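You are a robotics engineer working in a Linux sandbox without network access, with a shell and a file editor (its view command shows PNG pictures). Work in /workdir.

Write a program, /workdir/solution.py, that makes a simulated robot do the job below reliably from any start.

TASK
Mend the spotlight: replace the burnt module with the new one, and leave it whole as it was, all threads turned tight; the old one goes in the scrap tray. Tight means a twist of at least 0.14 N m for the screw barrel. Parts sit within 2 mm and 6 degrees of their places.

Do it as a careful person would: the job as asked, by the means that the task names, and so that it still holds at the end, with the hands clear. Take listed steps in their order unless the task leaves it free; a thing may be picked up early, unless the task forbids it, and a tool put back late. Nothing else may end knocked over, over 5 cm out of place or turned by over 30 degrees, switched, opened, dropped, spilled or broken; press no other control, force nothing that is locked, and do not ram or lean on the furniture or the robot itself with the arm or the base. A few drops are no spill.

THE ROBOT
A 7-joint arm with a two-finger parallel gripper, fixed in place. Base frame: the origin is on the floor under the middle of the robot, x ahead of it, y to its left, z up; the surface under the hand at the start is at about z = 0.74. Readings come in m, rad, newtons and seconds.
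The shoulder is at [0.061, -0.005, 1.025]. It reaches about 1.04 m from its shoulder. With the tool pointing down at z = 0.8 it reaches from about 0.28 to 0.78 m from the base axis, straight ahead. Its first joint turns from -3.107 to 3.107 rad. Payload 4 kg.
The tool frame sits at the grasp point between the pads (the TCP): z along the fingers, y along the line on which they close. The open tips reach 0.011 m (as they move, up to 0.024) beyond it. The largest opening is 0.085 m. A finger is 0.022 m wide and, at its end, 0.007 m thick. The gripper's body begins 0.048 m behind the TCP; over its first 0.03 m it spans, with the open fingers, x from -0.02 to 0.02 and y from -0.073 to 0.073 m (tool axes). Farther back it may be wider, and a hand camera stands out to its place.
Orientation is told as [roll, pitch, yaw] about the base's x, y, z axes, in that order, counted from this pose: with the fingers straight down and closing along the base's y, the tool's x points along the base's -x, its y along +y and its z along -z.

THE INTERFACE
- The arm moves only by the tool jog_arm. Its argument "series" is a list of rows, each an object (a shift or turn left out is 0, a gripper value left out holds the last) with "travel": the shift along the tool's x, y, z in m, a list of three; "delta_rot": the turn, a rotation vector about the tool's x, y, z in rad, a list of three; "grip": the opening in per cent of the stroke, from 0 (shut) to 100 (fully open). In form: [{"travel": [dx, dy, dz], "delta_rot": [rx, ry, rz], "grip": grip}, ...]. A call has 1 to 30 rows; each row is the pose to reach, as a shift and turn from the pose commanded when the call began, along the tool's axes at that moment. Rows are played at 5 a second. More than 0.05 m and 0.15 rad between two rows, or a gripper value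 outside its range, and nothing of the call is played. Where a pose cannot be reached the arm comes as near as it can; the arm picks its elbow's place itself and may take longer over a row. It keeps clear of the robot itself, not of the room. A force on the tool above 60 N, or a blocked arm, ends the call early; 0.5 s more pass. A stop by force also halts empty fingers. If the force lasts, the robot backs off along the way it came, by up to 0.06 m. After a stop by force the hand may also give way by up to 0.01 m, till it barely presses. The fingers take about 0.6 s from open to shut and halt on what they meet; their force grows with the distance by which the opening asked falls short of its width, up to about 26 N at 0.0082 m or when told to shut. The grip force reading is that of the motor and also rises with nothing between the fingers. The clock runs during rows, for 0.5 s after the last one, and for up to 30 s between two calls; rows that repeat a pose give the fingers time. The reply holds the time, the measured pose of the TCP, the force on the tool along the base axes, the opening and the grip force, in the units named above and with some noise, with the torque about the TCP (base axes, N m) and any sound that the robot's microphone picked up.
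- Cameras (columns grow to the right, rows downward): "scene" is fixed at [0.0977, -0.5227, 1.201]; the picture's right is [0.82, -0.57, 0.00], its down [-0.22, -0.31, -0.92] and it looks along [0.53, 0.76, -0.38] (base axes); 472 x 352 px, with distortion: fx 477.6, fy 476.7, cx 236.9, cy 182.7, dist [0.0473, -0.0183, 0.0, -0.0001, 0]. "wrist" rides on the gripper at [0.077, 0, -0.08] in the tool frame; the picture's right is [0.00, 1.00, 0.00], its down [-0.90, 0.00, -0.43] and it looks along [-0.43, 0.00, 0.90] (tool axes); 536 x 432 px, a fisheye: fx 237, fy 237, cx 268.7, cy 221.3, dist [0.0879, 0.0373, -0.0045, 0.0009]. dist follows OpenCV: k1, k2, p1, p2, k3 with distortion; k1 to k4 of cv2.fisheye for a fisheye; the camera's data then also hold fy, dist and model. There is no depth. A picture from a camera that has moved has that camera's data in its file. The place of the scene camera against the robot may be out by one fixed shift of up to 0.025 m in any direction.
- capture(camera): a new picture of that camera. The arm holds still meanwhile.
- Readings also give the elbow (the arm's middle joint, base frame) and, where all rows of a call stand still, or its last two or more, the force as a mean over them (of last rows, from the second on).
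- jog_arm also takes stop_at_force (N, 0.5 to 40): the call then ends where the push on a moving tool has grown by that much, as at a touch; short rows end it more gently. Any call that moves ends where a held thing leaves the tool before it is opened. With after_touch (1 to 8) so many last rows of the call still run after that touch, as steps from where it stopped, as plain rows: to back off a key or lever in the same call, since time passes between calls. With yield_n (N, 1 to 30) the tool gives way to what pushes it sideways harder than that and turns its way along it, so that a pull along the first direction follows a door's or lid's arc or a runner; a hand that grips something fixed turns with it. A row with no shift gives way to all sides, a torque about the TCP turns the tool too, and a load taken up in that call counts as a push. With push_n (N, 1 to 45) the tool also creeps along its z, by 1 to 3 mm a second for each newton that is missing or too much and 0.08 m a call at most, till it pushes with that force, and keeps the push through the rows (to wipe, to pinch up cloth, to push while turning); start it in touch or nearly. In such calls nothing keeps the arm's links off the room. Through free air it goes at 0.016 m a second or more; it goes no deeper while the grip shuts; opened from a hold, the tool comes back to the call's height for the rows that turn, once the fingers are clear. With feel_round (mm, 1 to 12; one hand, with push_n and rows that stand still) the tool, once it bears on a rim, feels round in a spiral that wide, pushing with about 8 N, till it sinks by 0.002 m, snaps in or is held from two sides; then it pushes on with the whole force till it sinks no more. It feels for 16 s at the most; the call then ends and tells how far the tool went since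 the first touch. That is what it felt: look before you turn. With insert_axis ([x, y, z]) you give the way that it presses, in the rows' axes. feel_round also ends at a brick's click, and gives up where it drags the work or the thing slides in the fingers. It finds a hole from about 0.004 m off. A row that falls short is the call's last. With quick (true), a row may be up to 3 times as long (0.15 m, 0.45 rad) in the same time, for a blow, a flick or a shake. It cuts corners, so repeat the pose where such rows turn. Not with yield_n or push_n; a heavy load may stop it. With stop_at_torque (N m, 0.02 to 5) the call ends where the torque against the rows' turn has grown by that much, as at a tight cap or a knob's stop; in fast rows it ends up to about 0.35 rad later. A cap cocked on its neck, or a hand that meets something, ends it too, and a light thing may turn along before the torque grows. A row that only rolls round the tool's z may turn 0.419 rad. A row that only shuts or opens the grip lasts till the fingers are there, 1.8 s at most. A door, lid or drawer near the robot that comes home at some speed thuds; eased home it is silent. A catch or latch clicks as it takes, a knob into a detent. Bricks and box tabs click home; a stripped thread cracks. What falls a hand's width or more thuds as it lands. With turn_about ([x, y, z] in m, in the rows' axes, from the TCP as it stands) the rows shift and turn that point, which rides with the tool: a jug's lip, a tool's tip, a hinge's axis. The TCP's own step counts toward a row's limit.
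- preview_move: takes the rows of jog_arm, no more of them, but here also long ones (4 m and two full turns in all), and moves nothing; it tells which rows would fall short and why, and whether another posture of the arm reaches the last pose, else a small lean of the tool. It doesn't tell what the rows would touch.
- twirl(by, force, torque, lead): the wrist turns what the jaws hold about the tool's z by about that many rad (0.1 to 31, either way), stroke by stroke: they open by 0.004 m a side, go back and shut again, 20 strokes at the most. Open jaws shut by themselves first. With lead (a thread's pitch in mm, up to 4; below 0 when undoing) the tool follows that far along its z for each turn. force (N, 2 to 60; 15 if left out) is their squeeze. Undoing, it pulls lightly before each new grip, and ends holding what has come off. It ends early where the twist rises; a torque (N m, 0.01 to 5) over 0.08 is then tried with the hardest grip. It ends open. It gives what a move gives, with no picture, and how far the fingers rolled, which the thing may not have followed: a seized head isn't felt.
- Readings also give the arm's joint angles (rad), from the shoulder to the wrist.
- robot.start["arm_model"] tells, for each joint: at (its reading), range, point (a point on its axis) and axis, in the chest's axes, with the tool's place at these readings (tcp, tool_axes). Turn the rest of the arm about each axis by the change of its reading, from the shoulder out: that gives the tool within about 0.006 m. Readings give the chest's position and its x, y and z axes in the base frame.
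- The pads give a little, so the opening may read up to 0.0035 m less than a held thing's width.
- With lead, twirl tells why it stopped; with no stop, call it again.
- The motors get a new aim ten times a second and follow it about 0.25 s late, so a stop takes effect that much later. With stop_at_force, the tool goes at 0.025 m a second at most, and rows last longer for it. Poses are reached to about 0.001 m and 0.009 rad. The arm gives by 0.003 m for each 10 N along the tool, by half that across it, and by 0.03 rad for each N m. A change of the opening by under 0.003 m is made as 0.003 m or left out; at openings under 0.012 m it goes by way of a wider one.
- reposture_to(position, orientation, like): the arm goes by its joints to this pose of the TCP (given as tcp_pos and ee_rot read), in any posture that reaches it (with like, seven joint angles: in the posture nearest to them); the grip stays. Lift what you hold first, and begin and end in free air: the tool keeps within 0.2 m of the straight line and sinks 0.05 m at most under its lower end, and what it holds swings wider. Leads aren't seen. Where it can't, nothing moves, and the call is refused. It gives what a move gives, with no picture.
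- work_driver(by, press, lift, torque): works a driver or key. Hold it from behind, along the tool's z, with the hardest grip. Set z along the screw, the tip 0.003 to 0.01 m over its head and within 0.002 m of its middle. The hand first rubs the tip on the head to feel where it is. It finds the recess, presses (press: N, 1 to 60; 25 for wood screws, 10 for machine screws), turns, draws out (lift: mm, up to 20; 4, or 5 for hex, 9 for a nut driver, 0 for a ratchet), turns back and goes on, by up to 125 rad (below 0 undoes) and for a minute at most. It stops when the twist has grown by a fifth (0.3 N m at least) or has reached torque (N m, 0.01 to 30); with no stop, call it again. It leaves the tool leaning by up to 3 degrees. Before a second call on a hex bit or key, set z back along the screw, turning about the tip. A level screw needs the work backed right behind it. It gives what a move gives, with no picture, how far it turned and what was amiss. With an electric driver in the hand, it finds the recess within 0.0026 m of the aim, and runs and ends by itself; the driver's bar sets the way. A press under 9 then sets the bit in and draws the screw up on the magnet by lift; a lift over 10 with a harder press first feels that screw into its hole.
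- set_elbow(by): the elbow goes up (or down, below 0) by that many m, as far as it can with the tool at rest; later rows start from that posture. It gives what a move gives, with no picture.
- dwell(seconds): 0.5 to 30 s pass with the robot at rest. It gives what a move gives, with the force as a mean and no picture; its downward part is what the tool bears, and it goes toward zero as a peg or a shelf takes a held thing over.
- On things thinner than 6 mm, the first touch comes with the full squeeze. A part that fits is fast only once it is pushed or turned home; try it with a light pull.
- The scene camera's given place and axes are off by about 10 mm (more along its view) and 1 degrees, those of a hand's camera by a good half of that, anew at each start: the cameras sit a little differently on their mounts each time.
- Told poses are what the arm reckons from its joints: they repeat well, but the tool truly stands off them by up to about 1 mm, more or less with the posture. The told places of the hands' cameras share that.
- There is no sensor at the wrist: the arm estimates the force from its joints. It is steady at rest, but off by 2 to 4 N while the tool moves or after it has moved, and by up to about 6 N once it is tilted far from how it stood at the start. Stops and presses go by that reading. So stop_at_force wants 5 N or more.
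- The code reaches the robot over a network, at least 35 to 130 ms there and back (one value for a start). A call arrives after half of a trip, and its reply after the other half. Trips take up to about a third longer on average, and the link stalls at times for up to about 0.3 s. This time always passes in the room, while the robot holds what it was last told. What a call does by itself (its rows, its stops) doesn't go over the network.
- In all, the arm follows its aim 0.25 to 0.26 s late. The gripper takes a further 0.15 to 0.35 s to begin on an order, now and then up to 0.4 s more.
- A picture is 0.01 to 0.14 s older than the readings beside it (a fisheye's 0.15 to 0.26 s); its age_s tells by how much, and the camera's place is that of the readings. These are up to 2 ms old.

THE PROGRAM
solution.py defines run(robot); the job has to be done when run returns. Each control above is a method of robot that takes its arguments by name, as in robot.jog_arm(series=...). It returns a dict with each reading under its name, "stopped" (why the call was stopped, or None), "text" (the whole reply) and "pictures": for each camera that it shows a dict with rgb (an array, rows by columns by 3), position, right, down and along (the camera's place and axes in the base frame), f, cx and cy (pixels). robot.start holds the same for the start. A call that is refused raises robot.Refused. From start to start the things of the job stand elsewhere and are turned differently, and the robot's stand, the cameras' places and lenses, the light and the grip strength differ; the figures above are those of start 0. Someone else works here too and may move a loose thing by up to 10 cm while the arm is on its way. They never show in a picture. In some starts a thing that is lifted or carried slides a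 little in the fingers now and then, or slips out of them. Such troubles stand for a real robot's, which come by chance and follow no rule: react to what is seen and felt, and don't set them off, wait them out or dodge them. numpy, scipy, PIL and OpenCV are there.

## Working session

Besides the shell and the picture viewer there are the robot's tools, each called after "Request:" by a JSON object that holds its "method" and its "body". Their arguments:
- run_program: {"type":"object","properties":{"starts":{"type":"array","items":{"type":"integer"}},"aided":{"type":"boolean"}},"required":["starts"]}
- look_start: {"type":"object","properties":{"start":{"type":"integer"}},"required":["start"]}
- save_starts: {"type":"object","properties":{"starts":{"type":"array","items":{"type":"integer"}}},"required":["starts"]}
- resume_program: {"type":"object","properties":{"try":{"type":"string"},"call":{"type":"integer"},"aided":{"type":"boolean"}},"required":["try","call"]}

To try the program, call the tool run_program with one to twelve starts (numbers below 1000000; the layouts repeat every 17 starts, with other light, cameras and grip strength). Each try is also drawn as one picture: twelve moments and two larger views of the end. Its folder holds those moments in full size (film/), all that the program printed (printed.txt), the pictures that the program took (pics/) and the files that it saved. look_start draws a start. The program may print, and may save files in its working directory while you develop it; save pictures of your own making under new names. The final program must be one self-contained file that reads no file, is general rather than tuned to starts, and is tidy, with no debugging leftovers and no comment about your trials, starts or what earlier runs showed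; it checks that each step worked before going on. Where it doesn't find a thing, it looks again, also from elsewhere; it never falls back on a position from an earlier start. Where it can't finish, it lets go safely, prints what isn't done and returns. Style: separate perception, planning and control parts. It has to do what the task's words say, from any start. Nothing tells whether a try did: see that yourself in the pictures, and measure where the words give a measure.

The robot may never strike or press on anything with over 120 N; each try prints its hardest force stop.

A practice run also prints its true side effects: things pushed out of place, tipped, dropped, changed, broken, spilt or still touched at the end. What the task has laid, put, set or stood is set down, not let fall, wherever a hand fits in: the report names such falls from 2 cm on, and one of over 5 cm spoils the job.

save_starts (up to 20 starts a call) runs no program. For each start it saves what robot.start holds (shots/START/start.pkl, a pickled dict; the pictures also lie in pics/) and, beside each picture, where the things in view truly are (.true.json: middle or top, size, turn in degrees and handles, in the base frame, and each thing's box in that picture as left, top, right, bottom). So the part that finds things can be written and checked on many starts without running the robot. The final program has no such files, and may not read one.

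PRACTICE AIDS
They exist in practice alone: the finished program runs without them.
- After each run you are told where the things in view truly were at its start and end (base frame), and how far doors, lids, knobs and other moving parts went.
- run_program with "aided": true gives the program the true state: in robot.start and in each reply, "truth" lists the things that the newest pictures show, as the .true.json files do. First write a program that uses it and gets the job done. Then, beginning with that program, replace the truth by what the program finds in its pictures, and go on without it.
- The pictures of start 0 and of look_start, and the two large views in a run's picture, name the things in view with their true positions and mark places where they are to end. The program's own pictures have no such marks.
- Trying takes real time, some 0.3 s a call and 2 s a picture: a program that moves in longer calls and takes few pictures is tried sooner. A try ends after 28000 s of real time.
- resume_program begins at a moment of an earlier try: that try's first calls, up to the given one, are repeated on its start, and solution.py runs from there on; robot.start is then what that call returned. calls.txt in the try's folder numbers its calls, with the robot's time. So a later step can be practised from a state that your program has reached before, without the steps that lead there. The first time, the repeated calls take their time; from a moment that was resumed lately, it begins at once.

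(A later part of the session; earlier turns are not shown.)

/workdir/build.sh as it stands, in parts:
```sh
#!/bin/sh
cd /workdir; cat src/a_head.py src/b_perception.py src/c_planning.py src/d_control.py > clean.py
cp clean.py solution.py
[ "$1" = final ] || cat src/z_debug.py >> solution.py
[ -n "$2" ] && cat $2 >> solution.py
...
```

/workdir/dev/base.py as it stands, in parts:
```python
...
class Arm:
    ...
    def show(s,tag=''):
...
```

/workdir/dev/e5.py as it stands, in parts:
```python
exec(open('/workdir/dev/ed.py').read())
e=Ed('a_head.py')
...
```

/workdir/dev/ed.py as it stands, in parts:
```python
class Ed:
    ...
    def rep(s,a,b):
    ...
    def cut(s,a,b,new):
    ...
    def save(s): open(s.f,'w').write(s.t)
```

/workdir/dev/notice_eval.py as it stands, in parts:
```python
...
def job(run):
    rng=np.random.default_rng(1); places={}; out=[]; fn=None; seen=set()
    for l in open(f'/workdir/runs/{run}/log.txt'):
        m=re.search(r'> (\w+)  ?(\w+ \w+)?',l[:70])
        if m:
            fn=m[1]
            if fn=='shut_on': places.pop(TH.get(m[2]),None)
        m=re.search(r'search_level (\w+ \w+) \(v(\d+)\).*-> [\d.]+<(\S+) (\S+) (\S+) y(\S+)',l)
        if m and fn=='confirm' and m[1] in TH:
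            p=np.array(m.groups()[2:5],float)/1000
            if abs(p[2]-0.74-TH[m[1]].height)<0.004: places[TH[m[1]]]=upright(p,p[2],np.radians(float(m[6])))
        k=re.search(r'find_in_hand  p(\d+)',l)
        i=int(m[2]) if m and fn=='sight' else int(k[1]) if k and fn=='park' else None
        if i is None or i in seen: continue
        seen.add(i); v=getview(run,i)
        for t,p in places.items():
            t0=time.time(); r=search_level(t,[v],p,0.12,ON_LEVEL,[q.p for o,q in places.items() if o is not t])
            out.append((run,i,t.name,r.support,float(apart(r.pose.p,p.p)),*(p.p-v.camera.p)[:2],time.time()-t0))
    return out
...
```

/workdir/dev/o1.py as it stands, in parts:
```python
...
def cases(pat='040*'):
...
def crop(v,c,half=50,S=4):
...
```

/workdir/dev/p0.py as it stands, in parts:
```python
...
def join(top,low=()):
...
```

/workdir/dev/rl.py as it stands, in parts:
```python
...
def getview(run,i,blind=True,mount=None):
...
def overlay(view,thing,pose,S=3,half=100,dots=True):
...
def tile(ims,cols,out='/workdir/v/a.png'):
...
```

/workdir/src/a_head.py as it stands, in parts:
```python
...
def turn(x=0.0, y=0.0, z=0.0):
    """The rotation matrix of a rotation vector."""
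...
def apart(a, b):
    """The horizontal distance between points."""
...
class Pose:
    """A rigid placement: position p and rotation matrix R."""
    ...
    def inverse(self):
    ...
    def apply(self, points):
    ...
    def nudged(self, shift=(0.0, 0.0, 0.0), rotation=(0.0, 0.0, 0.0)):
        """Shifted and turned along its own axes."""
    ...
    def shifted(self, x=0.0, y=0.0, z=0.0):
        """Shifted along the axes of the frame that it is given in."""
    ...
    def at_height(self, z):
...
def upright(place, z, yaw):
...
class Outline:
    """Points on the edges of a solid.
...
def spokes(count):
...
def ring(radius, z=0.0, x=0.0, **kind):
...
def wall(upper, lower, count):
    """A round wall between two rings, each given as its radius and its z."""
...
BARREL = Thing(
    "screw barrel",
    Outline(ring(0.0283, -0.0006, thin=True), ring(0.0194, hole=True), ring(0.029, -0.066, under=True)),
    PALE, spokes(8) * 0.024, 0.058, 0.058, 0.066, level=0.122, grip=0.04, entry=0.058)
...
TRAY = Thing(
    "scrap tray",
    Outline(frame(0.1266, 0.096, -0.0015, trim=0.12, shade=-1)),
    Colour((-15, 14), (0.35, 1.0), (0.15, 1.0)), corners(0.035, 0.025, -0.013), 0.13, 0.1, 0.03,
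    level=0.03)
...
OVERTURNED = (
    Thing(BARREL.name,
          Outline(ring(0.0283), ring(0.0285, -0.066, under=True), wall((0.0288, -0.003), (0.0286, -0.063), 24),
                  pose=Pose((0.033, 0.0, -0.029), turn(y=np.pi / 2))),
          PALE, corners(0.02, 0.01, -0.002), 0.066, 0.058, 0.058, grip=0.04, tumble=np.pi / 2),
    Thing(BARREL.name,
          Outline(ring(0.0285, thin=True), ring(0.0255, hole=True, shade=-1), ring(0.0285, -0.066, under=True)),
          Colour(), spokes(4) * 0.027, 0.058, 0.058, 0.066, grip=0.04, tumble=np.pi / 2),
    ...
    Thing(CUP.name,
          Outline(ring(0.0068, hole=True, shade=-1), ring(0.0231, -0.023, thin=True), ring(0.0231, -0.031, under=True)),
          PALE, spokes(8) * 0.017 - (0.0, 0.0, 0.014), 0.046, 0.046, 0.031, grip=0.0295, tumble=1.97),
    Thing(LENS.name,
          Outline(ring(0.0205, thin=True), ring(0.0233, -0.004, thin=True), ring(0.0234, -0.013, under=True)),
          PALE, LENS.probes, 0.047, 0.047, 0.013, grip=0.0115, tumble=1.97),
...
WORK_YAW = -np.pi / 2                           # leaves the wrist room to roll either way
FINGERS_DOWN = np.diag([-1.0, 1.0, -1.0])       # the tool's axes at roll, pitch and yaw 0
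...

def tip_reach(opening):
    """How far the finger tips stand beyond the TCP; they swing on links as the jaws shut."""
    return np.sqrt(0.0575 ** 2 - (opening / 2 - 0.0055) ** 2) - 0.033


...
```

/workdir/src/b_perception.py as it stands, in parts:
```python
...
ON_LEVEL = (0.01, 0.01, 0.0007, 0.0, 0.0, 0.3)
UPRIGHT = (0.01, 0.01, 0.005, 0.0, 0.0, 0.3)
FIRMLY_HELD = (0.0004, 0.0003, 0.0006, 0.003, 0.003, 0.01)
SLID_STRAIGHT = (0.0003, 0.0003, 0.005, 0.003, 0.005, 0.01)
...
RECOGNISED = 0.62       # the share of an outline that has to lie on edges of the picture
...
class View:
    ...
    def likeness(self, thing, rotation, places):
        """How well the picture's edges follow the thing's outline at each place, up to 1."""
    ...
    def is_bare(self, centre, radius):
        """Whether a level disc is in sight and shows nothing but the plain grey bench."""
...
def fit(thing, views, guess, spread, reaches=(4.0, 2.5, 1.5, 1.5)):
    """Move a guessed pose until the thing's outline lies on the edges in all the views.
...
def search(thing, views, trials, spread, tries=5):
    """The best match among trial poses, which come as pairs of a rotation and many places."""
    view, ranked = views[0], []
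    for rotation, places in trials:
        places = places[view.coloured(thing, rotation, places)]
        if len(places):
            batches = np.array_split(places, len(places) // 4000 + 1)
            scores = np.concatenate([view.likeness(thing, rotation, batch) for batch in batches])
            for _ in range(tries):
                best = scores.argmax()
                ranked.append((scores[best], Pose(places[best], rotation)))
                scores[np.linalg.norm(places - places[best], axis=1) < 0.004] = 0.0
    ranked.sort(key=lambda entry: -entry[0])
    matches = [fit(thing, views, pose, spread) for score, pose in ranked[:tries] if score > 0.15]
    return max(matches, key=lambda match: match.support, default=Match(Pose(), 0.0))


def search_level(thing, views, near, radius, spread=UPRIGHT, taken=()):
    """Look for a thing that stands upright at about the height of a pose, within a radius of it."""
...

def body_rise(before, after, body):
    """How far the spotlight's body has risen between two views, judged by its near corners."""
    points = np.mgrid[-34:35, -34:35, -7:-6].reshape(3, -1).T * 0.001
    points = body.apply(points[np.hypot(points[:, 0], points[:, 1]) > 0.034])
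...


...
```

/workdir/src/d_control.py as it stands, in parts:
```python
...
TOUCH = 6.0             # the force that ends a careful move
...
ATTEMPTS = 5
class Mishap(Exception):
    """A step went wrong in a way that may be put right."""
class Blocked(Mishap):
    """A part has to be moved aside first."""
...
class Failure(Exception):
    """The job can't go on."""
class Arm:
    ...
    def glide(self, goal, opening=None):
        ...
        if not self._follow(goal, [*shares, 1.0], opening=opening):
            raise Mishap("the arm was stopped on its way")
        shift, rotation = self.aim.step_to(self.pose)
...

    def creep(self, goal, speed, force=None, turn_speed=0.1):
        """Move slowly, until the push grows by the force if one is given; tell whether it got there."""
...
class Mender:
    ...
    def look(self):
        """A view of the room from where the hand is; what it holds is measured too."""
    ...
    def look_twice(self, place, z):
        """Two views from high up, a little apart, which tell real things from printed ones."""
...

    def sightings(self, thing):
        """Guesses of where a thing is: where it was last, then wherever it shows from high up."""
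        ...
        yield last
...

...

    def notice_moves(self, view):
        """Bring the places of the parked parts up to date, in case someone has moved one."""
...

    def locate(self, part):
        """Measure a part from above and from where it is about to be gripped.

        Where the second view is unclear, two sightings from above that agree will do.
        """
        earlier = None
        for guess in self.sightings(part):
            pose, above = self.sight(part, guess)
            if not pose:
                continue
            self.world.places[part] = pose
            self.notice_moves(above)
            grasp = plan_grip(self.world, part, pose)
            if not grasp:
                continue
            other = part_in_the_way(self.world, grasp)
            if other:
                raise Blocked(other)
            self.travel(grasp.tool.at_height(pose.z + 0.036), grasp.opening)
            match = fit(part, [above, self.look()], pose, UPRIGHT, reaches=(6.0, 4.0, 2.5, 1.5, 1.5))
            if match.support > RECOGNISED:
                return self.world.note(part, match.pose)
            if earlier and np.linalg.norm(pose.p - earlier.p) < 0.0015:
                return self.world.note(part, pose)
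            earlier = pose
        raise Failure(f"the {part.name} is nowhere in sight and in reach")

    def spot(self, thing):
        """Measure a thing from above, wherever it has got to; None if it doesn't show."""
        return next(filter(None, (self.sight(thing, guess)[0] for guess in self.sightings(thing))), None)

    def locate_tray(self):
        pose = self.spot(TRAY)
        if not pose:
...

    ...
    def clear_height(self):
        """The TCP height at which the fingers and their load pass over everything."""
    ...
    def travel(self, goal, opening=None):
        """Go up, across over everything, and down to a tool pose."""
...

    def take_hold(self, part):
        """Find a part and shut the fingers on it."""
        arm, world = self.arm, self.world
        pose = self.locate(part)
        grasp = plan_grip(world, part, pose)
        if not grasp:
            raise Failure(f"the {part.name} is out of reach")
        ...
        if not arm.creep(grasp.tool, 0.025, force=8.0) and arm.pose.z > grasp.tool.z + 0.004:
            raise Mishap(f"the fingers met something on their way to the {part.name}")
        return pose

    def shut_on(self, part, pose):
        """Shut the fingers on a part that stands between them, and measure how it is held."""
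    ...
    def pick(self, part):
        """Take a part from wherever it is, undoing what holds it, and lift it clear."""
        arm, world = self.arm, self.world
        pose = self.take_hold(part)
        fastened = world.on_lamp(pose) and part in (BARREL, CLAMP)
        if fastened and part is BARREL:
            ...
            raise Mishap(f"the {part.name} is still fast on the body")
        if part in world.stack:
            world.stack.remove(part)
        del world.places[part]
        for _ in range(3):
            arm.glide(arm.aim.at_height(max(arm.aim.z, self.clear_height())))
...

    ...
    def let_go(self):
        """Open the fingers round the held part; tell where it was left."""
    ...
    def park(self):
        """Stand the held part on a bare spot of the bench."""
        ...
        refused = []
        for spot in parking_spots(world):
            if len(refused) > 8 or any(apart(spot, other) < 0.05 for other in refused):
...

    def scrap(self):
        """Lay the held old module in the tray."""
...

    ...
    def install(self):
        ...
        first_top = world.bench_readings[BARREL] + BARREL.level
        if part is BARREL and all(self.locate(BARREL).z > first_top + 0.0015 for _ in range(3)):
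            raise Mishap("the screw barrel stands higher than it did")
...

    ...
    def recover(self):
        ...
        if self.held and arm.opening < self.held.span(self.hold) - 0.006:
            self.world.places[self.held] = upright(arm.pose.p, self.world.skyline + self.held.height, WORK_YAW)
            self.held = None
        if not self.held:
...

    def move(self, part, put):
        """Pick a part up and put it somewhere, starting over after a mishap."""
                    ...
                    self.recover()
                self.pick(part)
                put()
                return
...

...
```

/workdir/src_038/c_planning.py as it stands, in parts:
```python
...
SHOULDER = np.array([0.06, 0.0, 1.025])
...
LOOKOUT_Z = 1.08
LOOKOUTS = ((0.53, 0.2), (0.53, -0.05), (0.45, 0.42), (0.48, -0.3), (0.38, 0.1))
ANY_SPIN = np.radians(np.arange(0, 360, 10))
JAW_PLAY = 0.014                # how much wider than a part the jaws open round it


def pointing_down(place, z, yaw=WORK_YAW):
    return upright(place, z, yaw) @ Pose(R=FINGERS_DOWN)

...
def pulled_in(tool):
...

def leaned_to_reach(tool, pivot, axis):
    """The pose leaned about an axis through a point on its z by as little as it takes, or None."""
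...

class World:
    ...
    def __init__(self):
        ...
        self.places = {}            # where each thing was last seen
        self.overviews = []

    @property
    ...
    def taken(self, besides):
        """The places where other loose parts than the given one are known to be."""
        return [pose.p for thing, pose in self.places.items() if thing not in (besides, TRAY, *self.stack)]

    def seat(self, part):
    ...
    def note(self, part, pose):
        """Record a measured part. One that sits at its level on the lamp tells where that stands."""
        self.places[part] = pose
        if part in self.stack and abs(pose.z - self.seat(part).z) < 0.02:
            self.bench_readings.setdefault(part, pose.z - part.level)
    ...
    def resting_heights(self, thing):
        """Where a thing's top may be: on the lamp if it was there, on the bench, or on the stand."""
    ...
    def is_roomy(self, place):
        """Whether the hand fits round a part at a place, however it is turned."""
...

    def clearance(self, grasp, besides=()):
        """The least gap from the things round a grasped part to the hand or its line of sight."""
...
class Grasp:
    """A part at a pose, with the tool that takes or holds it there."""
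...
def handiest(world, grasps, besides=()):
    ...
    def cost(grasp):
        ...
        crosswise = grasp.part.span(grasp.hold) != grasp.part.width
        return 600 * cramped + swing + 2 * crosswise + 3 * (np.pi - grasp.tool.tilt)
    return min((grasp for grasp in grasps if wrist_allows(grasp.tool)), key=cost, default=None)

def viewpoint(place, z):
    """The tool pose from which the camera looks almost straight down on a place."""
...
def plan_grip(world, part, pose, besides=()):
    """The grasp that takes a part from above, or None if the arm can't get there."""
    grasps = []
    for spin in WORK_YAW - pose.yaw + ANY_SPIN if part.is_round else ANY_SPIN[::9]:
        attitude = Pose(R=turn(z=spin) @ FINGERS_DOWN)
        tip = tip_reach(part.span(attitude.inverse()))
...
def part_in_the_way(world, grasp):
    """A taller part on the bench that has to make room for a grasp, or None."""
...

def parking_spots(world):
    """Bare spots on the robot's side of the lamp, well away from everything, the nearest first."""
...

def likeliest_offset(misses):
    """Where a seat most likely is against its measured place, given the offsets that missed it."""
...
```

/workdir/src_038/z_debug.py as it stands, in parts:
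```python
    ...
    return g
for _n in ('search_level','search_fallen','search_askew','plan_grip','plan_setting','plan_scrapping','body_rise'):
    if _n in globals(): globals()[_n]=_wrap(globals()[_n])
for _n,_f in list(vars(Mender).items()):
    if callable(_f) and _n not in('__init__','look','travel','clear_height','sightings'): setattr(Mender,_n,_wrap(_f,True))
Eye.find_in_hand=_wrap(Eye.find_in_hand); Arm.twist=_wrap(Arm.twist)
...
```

View /workdir/v/a.png

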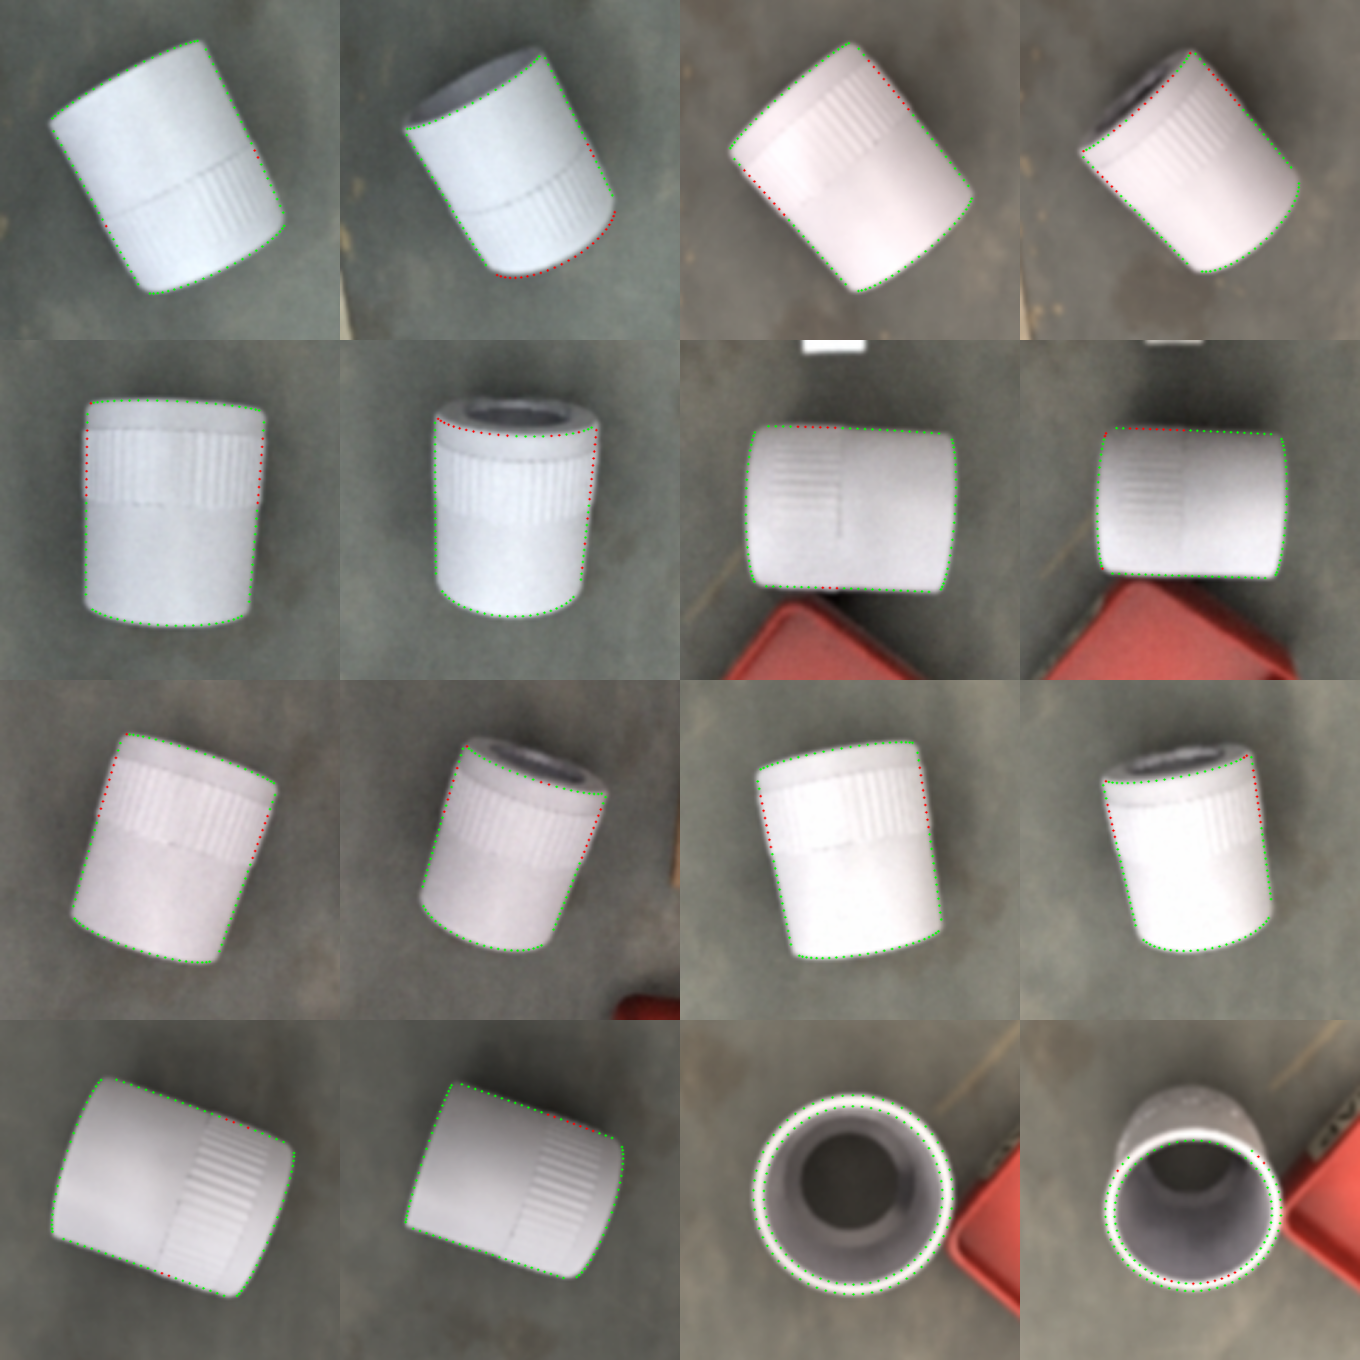

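```bash
cd /workdir && cat > dev/e6.py <<'EOF'
exec(open('/workdir/dev/ed.py').read())
e=Ed('a_head.py')
e.rep("Outline(ring(0.0283), ring(0.0285, -0.066, under=True), wall((0.0288, -0.003), (0.0286, -0.063), 24),",
      "Outline(ring(0.0284, -0.0003), ring(0.0284, -0.0657, under=True),\n                  wall((0.0287, -0.003), (0.0287, -0.063), 24),")
e.rep("Outline(ring(0.0285, thin=True), ring(0.0255, hole=True, shade=-1), ring(0.0285, -0.066, under=True))",
      "Outline(ring(0.0285, thin=True), ring(0.025, hole=True, shade=-1), ring(0.0285, -0.066, under=True))")
e.rep("Outline(ring(0.0068, hole=True, shade=-1), ring(0.0231, -0.023, thin=True), ring(0.0231, -0.031, under=True))",
      "Outline(ring(0.0061, hole=True, shade=-1), ring(0.0231, -0.023, thin=True))")
e.rep("Outline(ring(0.0205, thin=True), ring(0.0233, -0.004, thin=True), ring(0.0234, -0.013, under=True))",
      "Outline(ring(0.0192, hole=True, shade=1), ring(0.0233, -0.004, thin=True), ring(0.0234, -0.013, under=True))")
e.rep('''def tip_reach(opening):''','''def guises(part):
    """All the ways in which a part may lie, the upright one first."""
    return [part] + [thing for thing in OVERTURNED if thing.name == part.name]


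def tip_reach(opening):''')
e.save()

e=Ed('b_perception.py')
e.rep('''FIRMLY_HELD = ''','''LEANING = (0.01, 0.01, 0.005, 0.1, 0.1, 0.3)
FIRMLY_HELD = ''')
e.rep('''            batches = np.array_split(places, len(places) // 4000 + 1)
            scores = np.concatenate([view.likeness(thing, rotation, batch) for batch in batches])
''','''            patches, scores = np.rint((places - places.mean(axis=0)) / 0.1) @ (1, 100, 0), np.zeros(len(places))
            for patch in np.unique(patches):
                scores[patches == patch] = view.likeness(thing, rotation, places[patches == patch])
''')
e.rep('''def body_rise(''','''def search_leaning(thing, views, level):
    """A level match, or a clearly better one in which the thing leans or lies on something."""
    if not 0.25 < level.support < 0.85:
        return level
    places = level.pose.p + np.mgrid[-10:11, -10:11, -4:9:4].reshape(3, -1).T * 0.0014
    leans = np.vstack([np.zeros(3), spokes(6) * 0.2, spokes(12) * 0.4])
    leaning = search(thing, views, [(turn(*lean) @ level.pose.R, places) for lean in leans], LEANING, 10)
    return leaning if leaning.support > level.support + 0.12 else level


def body_rise(''')
e.save()

e=Ed('c_planning.py')
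e.rep("(0.45, 0.42)","(0.5, 0.36)")
e.rep('''JAW_PLAY = 0.014                # how much wider than a part the jaws open round it
''','''JAW_PLAY = 0.014                # how much wider than a part the jaws open round it
SLANT = 1.1                     # how far the hand can lean with its finger tips on the bench
LANE = np.array([0.0, -0.13, 0.0])      # the way that a part goes while it is tumbled
LEFTMOST = 0.55                 # a lane's greatest bearing: the leaning arm has to stay over the work
''')
e.rep('''def leaned_to_reach(''','''def off_lane(thing, pose):
    """How far an overturned part is turned from the heading in which it can be tumbled."""
    return abs(Pose(R=turn(z=pose.yaw - WORK_YAW)).yaw) if thing.tumble and not thing.is_round else 0.0


def leaned_to_reach(''')
e.rep('''        self.overviews = []
''','''        self.fallen = None          # the name of a part that has fallen and not been picked up since
        self.overviews = []
''')
e.rep('''        return [pose.p for thing, pose in self.places.items() if thing not in (besides, TRAY, *self.stack)]
''','''        return [pose.p for thing, pose in self.places.items() if thing not in (self.guise(besides), TRAY, *self.stack)]

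    def guise(self, part):
        """The way in which a part was last seen to lie."""
        return next((thing for thing in self.places if thing.name == part.name), part)

    def put(self, thing, pose):
        self.places.pop(self.guise(thing), None)
        self.places[thing] = pose

    def lose(self, part, place):
        """Record that a part has left the hand over a place, and may lie anyhow and on anything."""
        self.put(part, upright(place, self.skyline + part.height, WORK_YAW))
        self.fallen = part.name

    def lift(self, part):
        """Record that a part has been picked up."""
        if part in self.stack:
            self.stack.remove(part)
        if part.name == self.fallen:
            self.fallen = None
        del self.places[part]
''')
e.rep('''        self.places[part] = pose
        if part in self.stack and abs''','''        self.put(part, pose)
        if part in self.stack and abs''')
e.rep('''    def clearance(self, grasp, besides=()):''','''    def is_free(self, place):
        return self.is_roomy(place) and any(view.is_bare(place, 0.07) for view in self.overviews)

    def clearance(self, grasp, besides=()):''')
e.rep('''        return 600 * cramped + swing + 2 * crosswise + 3 * (np.pi - grasp.tool.tilt)
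''','''        lean = np.pi - grasp.tool.tilt + 2 * abs(grasp.tool.R[2, 1])
        return 600 * cramped + swing + 2 * crosswise + 3 * lean + 4 * off_lane(grasp.part, grasp.pose)
''')
e.rep('''    grasps = []
    for spin in WORK_YAW - pose.yaw + ANY_SPIN if part.is_round else ANY_SPIN[::9]:
''','''    grasps = []
    for spin in WORK_YAW - pose.yaw + ANY_SPIN if part.is_round else ANY_SPIN[::18 if part.tumble else 9]:
''')
e.cut('''def parking_spots(world):''','''def likeliest_offset''','''def plan_tumble(world, thing):
    """The slanted grasp of an overturned part in its lane, and the tool pose that sets it down tumbled."""
    pose = world.places[thing]
    lowest_corner = Pose((-0.003, 0.0, -thing.grip), FINGERS_DOWN @ turn(y=SLANT))
    heading = upright(pose.p, pose.z, WORK_YAW if thing.is_round else pose.yaw)
    tool = (heading @ lowest_corner).nudged((0.011, 0.0, -tip_reach(thing.width)))
    grasp = Grasp(thing, tool, tool.inverse() @ pose)
    end = tool.nudged(rotation=(0.0, -thing.tumble, 0.0)).shifted(*LANE)
    return grasp, end.shifted(z=world.bench - (end @ grasp.hold).apply(thing.box)[:, 2].min())


def parking_spots(world, part):
    """Bare spots on the robot's side of the lamp, well away from everything, the nearest first.

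    An overturned part needs a whole lane of them.
    """
    grid = np.mgrid[-0.4:0.4:0.015, -0.4:0.4:0.015].reshape(2, -1).T + world.lamp.p[:2]
    distance = apart(grid, SHOULDER)
    grid = grid[(distance > 0.33) & (distance < 0.66) & (grid[:, 0] < world.lamp.p[0] - 0.1)]
    if part.tumble:
        grid = grid[(np.arctan2(grid[:, 1], grid[:, 0]) < LEFTMOST) & (apart(grid, SHOULDER - 2 * LANE) < 0.66)]
    for place in grid[np.argsort(apart(grid, world.lamp.p))]:
        spot = np.append(place, world.bench)
        if all(world.is_free(spot + share * LANE) for share in ((0.0, 0.5, 1.0) if part.tumble else (0.0,))):
            yield spot


''')
e.save()

e=Ed('d_control.py')
e.rep('''            raise Mishap("the arm was stopped on its way")''','''            raise Mishap(f"a move ended early ({(self.reply['stopped'] or 'out of reach').split(';')[0]})")''')
e.cut('''    def sightings(self, thing):''','''    def notice_moves''','''    def allow_lean(self, thing, views, match):
        """A level match, or for a part that has fallen, a leaning one if that fits better."""
        return search_leaning(thing, views, match) if thing.name == self.world.fallen else match

    def sightings(self, things):
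        """Guesses of which of its guises a thing has, and where: as it was last, then as it shows from high up."""
        world, part = self.world, things[0]
        last = world.places.get(world.guise(part)) or world.seat(part)
        if part.name != world.fallen:
            yield world.guise(part), last
        near = pulled_in(pointing_down(last.p, LOOKOUT_Z)).p
        for place, z in [(near, world.bench + 0.22)] + [(place, LOOKOUT_Z) for place in LOOKOUTS]:
            views = self.look_twice(place, z)
            world.overviews += views
            for thing in things:
                for top in world.resting_heights(thing):
                    level = search_level(thing, views, last.at_height(top), 0.35, taken=world.taken(thing))
                    match = self.allow_lean(thing, views, level)
                    if match.support > RECOGNISED:
                        yield thing, match.pose if thing.name == world.fallen else match.pose.at_height(top)
            if part is not TRAY and apart(last.p, world.lamp.p) < 0.04:
                yield from ((part, world.seat(part).shifted(z=rise)) for rise in (0.0, 0.0045, 0.009))

    def sight(self, thing, guess):
        """Look straight down on a thing near a guessed pose: its pose, levelled, or None; and the view."""
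        for _ in range(3):
            self.travel(viewpoint(guess.p, max(self.clear_height(), guess.z + 0.04)))
            view = self.look()
            match = self.allow_lean(thing, [view], search_level(thing, [view], guess, 0.02, ON_LEVEL))
            if match.support < RECOGNISED:
                break
            if apart(match.pose.p, guess.p) < 0.012:
                return upright(match.pose.p, match.pose.z, match.pose.yaw), view
            guess = match.pose
        return None, view

''')
e.cut('''    def locate(self, part):''','''    def locate_tray''','''    def locate(self, part):
        """A part's guise and pose, measured from above and from where it is about to be gripped.

        Where the second view is unclear, two sightings from above that agree will do.
        """
        world, earlier = self.world, None
        for thing, guess in self.sightings(guises(part)):
            pose, above = self.sight(thing, guess)
            if not pose:
                continue
            world.put(thing, pose)
            self.notice_moves(above)
            grasp = plan_grip(world, thing, pose)
            if not grasp:
                continue
            other = part_in_the_way(world, grasp)
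            if other:
                raise Blocked(other)
            self.travel(grasp.tool.at_height(pose.z + 0.036), grasp.opening)
            views = [above, self.look()]
            match = self.allow_lean(thing, views, fit(thing, views, pose, UPRIGHT, (6.0, 4.0, 2.5, 1.5, 1.5)))
            if match.support > RECOGNISED:
                return thing, world.note(thing, match.pose)
            if earlier and np.linalg.norm(pose.p - earlier.p) < 0.0015:
                return thing, world.note(thing, pose)
            earlier = pose
        raise Failure(f"the {part.name} is nowhere in sight and in reach")

    def spot(self, thing):
        """Measure a thing from above, wherever it has got to; None if it doesn't show."""
        return next(filter(None, (self.sight(*guess)[0] for guess in self.sightings([thing]))), None)

''')
e.rep('''    def take_hold(self, part):
        """Find a part and shut the fingers on it."""
        arm, world = self.arm, self.world
        pose = self.locate(part)
        grasp = plan_grip(world, part, pose)
''','''    def reach_round(self, part, pose):
        """Bring the open fingers down on either side of a part."""
        arm = self.arm
        grasp = plan_grip(self.world, part, pose)
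''')
e.rep('''on their way to the {part.name}")
        return pose
''','''on their way to the {part.name}")
''')
e.rep('''        """Take a part from wherever it is, undoing what holds it, and lift it clear."""
        arm, world = self.arm, self.world
        pose = self.take_hold(part)
''','''        """Take a part from wherever and however it lies, undoing what holds it, and lift it clear."""
        arm, world = self.arm, self.world
        part, pose = self.locate(part)
        self.reach_round(part, pose)
''')
e.rep('''        if part in world.stack:
            world.stack.remove(part)
        del world.places[part]
''','''        world.lift(part)
''')
e.rep("for spot in parking_spots(world):","for spot in parking_spots(world, part):")
e.rep("self.locate(BARREL).z >","self.locate(BARREL)[1].z >")
e.rep('''    def scrap(self):''','''    def tumble(self, thing):
        """Take an overturned part in its lane with a slanted hand, and set it down with the opposite slant."""
        arm, world = self.arm, self.world
        grasp, end = plan_tumble(world, thing)
        self.travel(grasp.tool.shifted(z=0.008), grasp.opening)
        arm.creep(grasp.tool, 0.0075, force=TOUCH)
        self.shut_on(thing, grasp.pose)
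        world.lift(thing)
        self.travel(end.shifted(z=0.012))
        arm.creep(end.shifted(z=-0.03), 0.0075, force=TOUCH)
        self.let_go()
        world.lose(thing, end.p)

    def scrap(self):''')
e.rep('''            self.world.places[self.held] = upright(arm.pose.p, self.world.skyline + self.held.height, WORK_YAW)
''','''            self.world.lose(self.held, arm.pose.p)
''')
e.rep('''    def move(self, part, put):''','''    def fetch(self, part):
        """Pick a part up the right way up; one that has been overturned is tumbled until it is."""
        for _ in range(ATTEMPTS + 1):
            self.pick(part)
            thing = self.held
            if thing is part:
                return
            print(f"The {part.name} is overturned and has to be righted.")
            self.park()
            if off_lane(thing, self.world.places[thing]) < 0.2:
                self.tumble(thing)
        raise Failure(f"the {part.name} doesn't come upright")

    def move(self, part, put):''')
e.rep('''                self.pick(part)
                put()''','''                self.fetch(part)
                put()''')
e.save()
e=Ed('z_debug.py'); e.rep("'search_fallen','search_askew'","'search_leaning','plan_tumble'").rep("'clear_height','sightings'","'clear_height','sightings','allow_lean'").save()
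EOF
python3 dev/e6.py && ./build.sh && cat > dev/o5.py <<'EOF'
exec(open('/workdir/dev/o1.py').read())
for run,part,n,c,yaw,tilt in cases():
    V=[getview(run,n+k) for k in range(4)]
    print(run[-3:],part.name,tilt,end=': ')
    for th in guises(part):
        t0=time.time(); l=search_level(th,V[:2],upright(c,0.74+th.height,WORK_YAW),0.35); t1=time.time(); m=search_leaning(th,V[:2],l); t2=time.time()
        s=f'[{l.support:.2f} {m.support:.2f} d{apart(m.pose.p,c)*1000:.0f} z{(m.pose.z-0.74-th.height)*1000:.0f} t{np.degrees(m.pose.tilt):.0f} {t1-t0:.1f}s'
        g=m.pose if apart(m.pose.p,c)<0.02 else upright(c,0.74+th.height,WORK_YAW)
        l=search_level(th,V[2:3],g,0.02,ON_LEVEL); m=search_leaning(th,V[2:3],l)
        l2=fit(th,V[2:],upright(m.pose.p,m.pose.z,m.pose.yaw),UPRIGHT,(6.,4.,2.5,1.5,1.5)) if m.support else m; m2=search_leaning(th,V[2:],l2)
        print(s+f' | {l.support:.2f} {m.support:.2f} | {l2.support:.2f} {m2.support:.2f} t{np.degrees(m2.pose.tilt):.0f}]',end=' ')
    print()
EOF
python3 dev/o5.py
```

```text
1578 solution.py
100 screw barrel 90: [0.32 0.45 d283 z-16 t12 0.6s | 0.22 0.22 | 0.18 0.18 t0] [0.98 0.98 d3 z2 t0 9.8s | 1.00 1.00 | 0.98 0.98 t0] [0.42 0.42 d280 z-4 t0 0.5s | 0.12 0.12 | 0.11 0.11 t0] 
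100 frosted lens 180: [0.89 0.89 d4 z-1 t0 0.4s | 1.00 1.00 | 1.00 1.00 t0] [0.65 0.65 d3 z2 t0 0.4s | 0.94 0.94 | 0.79 0.79 t0] 
100 reflector cup 58: [0.58 0.58 d142 z-9 t0 0.4s | 0.21 0.21 | 0.18 0.18 t0] [0.60 0.60 d149 z-7 t0 17.5s | 0.75 0.75 | 0.73 0.73 t0] [0.66 0.66 d149 z5 t0 0.4s | 0.24 0.24 | 0.20 0.20 t0] 
100 new module 180: [0.37 0.37 d120 z12 t0 0.5s | 0.00 0.00 | 0.00 0.00 t0] [0.92 0.92 d3 z8 t0 7.5s | 0.96 0.96 | 0.97 0.97 t0] 
101 screw barrel 90: [0.34 0.34 d16 z-14 t0 0.3s | 0.17 0.17 | 0.17 0.17 t0] [0.96 0.96 d3 z3 t0 7.5s | 0.99 0.99 | 0.99 0.99 t0] [0.23 0.23 d10 z3 t0 0.4s | 0.13 0.13 | 0.12 0.12 t0] 
101 reflector cup 180: [0.54 0.54 d59 z-8 t0 0.4s | 0.29 0.52 | 0.50 0.50 t0] [0.70 0.70 d59 z2 t0 18.4s | 0.31 0.55 | 0.33 0.33 t0] [1.00 1.00 d3 z1 t0 0.4s | 0.92 0.92 | 0.92 0.92 t0] 
101 module clamp 180: [0.94 0.94 d3 z-1 t0 0.5s | 1.00 1.00 | 0.97 0.97 t0] 
103 screw barrel 90: [0.19 0.19 d7 z7 t0 0.4s | 0.21 0.21 | 0.13 0.13 t0] [0.76 0.76 d2 z3 t0 8.8s | 0.97 0.97 | 0.97 0.97 t0] [0.20 0.20 d1 z0 t0 0.5s | 0.11 0.11 | 0.14 0.14 t0] 
103 reflector cup 180: [0.51 0.51 d91 z-7 t0 0.4s | 0.23 0.23 | 0.54 0.54 t0] [0.49 0.66 d94 z-5 t10 18.5s | 0.32 0.63 | 0.05 0.05 t0] [0.96 0.96 d2 z1 t0 0.5s | 0.88 0.88 | 0.89 0.89 t0] 
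103 module clamp 180: [0.98 0.98 d1 z-0 t0 0.5s | 1.00 1.00 | 0.94 0.94 t0] 
104 screw barrel 90: [0.40 0.40 d255 z3 t0 0.4s | 0.20 0.20 | 0.14 0.14 t0] [0.91 0.91 d2 z3 t0 8.8s | 0.96 0.96 | 0.95 0.95 t0] [0.29 0.29 d184 z9 t0 0.5s | 0.12 0.12 | 0.09 0.09 t0] 
104 reflector cup 180: [0.50 0.50 d108 z-10 t0 0.4s | 0.27 0.52 | 0.50 0.50 t0] [0.44 0.44 d8 z-1 t0 17.3s | 0.31 0.60 | 0.06 0.06 t0] [0.99 0.99 d2 z1 t0 0.5s | 0.92 0.92 | 0.92 0.92 t0] 
106 screw barrel 90: [0.26 0.26 d149 z5 t0 0.4s | 0.20 0.20 | 0.14 0.14 t0] [0.87 0.87 d3 z3 t0 8.0s | 0.99 0.99 | 0.98 0.98 t0] [0.13 0.13 d4 z1 t0 0.4s | 0.11 0.11 | 0.09 0.09 t0] 
107 screw barrel 90: [0.34 0.54 d24 z-21 t31 0.4s | 0.29 0.29 | 0.25 0.25 t0] [0.86 0.86 d3 z3 t0 8.5s | 0.99 0.99 | 0.99 0.99 t0] [0.30 0.30 d9 z-10 t0 0.4s | 0.20 0.20 | 0.22 0.22 t0] 
107 reflector cup 162: [0.53 0.53 d6 z-13 t0 0.4s | 0.43 0.43 | 0.34 0.34 t0] [0.42 0.57 d45 z-1 t22 16.2s | 0.34 0.52 | 0.16 0.16 t0] [0.73 0.73 d47 z8 t0 0.4s | 0.68 0.93 | 0.22 0.22 t0] 
107 module clamp 180: [1.00 1.00 d2 z0 t0 0.5s | 1.00 1.00 | 1.00 1.00 t0] 
108 screw barrel 90: [0.18 0.18 d229 z-5 t0 0.4s | 0.19 0.19 | 0.08 0.08 t0] [0.99 0.99 d2 z1 t0 8.2s | 1.00 1.00 | 1.00 1.00 t0] [0.10 0.10 d204 z13 t0 0.5s | 0.09 0.09 | 0.10 0.10 t0] 
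109 screw barrel 90: [0.27 0.42 d244 z27 t12 0.4s | 0.23 0.23 | 0.12 0.12 t0] [0.93 0.93 d2 z2 t0 7.6s | 0.98 0.98 | 0.97 0.97 t0] [0.19 0.19 d253 z21 t0 0.4s | 0.14 0.14 | 0.14 0.14 t0] 
111 screw barrel 180: [0.47 0.47 d4 z-6 t0 0.4s | 0.50 0.64 | 0.32 0.32 t0] [0.33 0.45 d289 z37 t27 7.7s | 0.32 0.32 | 0.31 0.31 t0] [0.97 0.97 d1 z3 t0 0.5s | 1.00 1.00 | 1.00 1.00 t0] 
```

```bash
cd /workdir && cat > dev/o6.py <<'EOF'
exec(open('/workdir/dev/o1.py').read())
import dataclasses as dc
th0=OVERTURNED[2]; S=[]
for run in ('033_start163','033_start166','033_start167','026_start128'):
    L=open(f'/workdir/runs/{run}/log.txt').read().splitlines()
    i=[k for k,l in enumerate(L) if 'SLIP reflector' in l and '58)' in l][0]
    c=np.array(eval(re.search(r'\[\((\[.*?\])',L[i]).group(1)))
    pairs=[]
    for l in L[i:]:
        m=re.search(r'search_level reflector cup \(v(\d+) v(\d+)\)',l)
        if m and (p:=(int(m.group(1)),int(m.group(2)))) not in pairs: pairs.append(p)
    for p in pairs[:2]: S.append((run,[getview(run,k) for k in p],c))
V=[getview('040_start100',32+k) for k in range(4)]; c=np.array([0.6,0.282,0.756])
S+=[('100',V[:2],c),('100',V[2:3],c),('100',V[2:],c)]
P=Pose((0.0034,0,-0.0195),turn(y=1.01))
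base=[ring(0.0231,thin=True),ring(0.0088,-0.031,under=True)]
var={'now':th0.outline,
 'noinner':Outline(*base,wall((0.0231,-0.001),(0.0231,-0.007),4),wall((0.0222,-0.0095),(0.013,-0.024),10),pose=P),
 'dense':Outline(*base,wall((0.0231,-0.001),(0.0231,-0.007),6),wall((0.0222,-0.0095),(0.013,-0.024),16),pose=P),
 'band':Outline(*base,ring(0.0231,-0.008,under=True),wall((0.0231,-0.001),(0.0231,-0.007),4),wall((0.0222,-0.0095),(0.013,-0.024),10),pose=P),
 'inner0':Outline(*base,ring(0.0209,hole=True),wall((0.0231,-0.001),(0.0231,-0.007),4),wall((0.0222,-0.0095),(0.013,-0.024),10),pose=P),
 'inner20':Outline(*base,ring(0.0203,hole=True),wall((0.0231,-0.001),(0.0231,-0.007),6),wall((0.0222,-0.0095),(0.013,-0.024),16),pose=P)}
ims=[]
for k,o in var.items():
    th=dc.replace(th0,outline=o)
    M=[search_level(th,V,upright(c,0.783,WORK_YAW),0.04) for run,V,c in S]
    print(k,' '.join(f'{m.support:.2f}/{np.degrees(m.pose.yaw):.0f}' for m in M))
    if k=='noinner': ims=[cv2.resize(overlay(V[0],th,m.pose,6,32),(300,300)) for (run,V,c),m in zip(S,M) if m.support]
tile(ims,4)
EOF
python3 dev/o6.py; cat > dev/o7.py <<'EOF'
exec(open('/workdir/dev/o1.py').read())
th=OVERTURNED[4]; R=[]
for f in sorted(glob.glob('/workdir/runs/03[0-7]*/log.txt')):
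    run=f.split('/')[-2]; L=open(f).read().splitlines()
    for i,l in enumerate(L):
        m=re.search(r'search_level frosted lens \(v(\d+)\).*-> ([\d.]+)<([-\d.]+) ([-\d.]+) ([-\d.]+)',l)
        if m and '> sight' in L[i-1] and float(m.group(2))>0.62 and float(m.group(5))<770:
            v=getview(run,int(m.group(1))); p=np.array([float(m.group(k)) for k in (3,4,5)])/1000
            R.append((search_level(th,[v],upright(p,p[2],WORK_YAW),0.02,ON_LEVEL).support,run,int(m.group(1)),crop(v,p,38)))
R.sort(key=lambda r:-r[0]); print(len(R),[round(r[0],2) for r in R]); tile([r[3] for r in R[:8]],4,'/workdir/v/b.png')
EOF
python3 dev/o7.py
```

```text
now 0.83/40 0.83/37 0.78/100 0.72/103 0.81/22 0.00/-0 0.77/165 0.75/161 0.70/-18 0.75/-18 0.74/-19
noinner 0.94/38 0.99/39 0.93/100 0.74/139 0.93/21 0.00/-0 0.95/165 0.77/165 0.83/-18 0.94/-19 0.93/-19
dense 0.96/38 0.97/38 0.94/100 0.82/62 0.95/21 0.30/177 0.97/165 0.79/165 0.85/-18 0.96/-19 0.92/-19
band 0.87/39 0.93/39 0.91/100 0.79/104 0.90/21 0.00/142 0.91/164 0.72/163 0.83/-17 0.91/-19 0.88/-18
inner0 0.83/40 0.83/37 0.78/100 0.72/103 0.81/22 0.00/-0 0.81/165 0.75/161 0.70/-18 0.79/-18 0.80/-18
inner20 0.80/40 0.79/38 0.72/100 0.78/102 0.79/21 0.24/-48 0.77/165 0.75/163 0.75/-18 0.77/-18 0.77/-18
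46 [np.float64(1.0), np.float64(1.0), np.float64(0.88), np.float64(0.83), np.float64(0.74), np.float64(0.68), np.float64(0.68), np.float64(0.67), np.float64(0.67), np.float64(0.65), np.float64(0.64), np.float64(0.63), np.float64(0.63), np.float64(0.63), np.float64(0.62), np.float64(0.61), np.float64(0.61), np.float64(0.6), np.float64(0.58), np.float64(0.56), np.float64(0.56), np.float64(0.56), np.float64(0.55), np.float64(0.55), np.float64(0.55), np.float64(0.55), np.float64(0.55), np.float64(0.54), np.float64(0.54), np.float64(0.54), np.float64(0.54), np.float64(0.54), np.float64(0.53), np.float64(0.53), np.float64(0.53), np.float64(0.53), np.float64(0.52), np.float64(0.52), np.float64(0.51), np.float64(0.51), np.float64(0.5), np.float64(0.5), np.float64(0.5), np.float64(0.5), np.float64(0.5), np.float64(0.5)]
```

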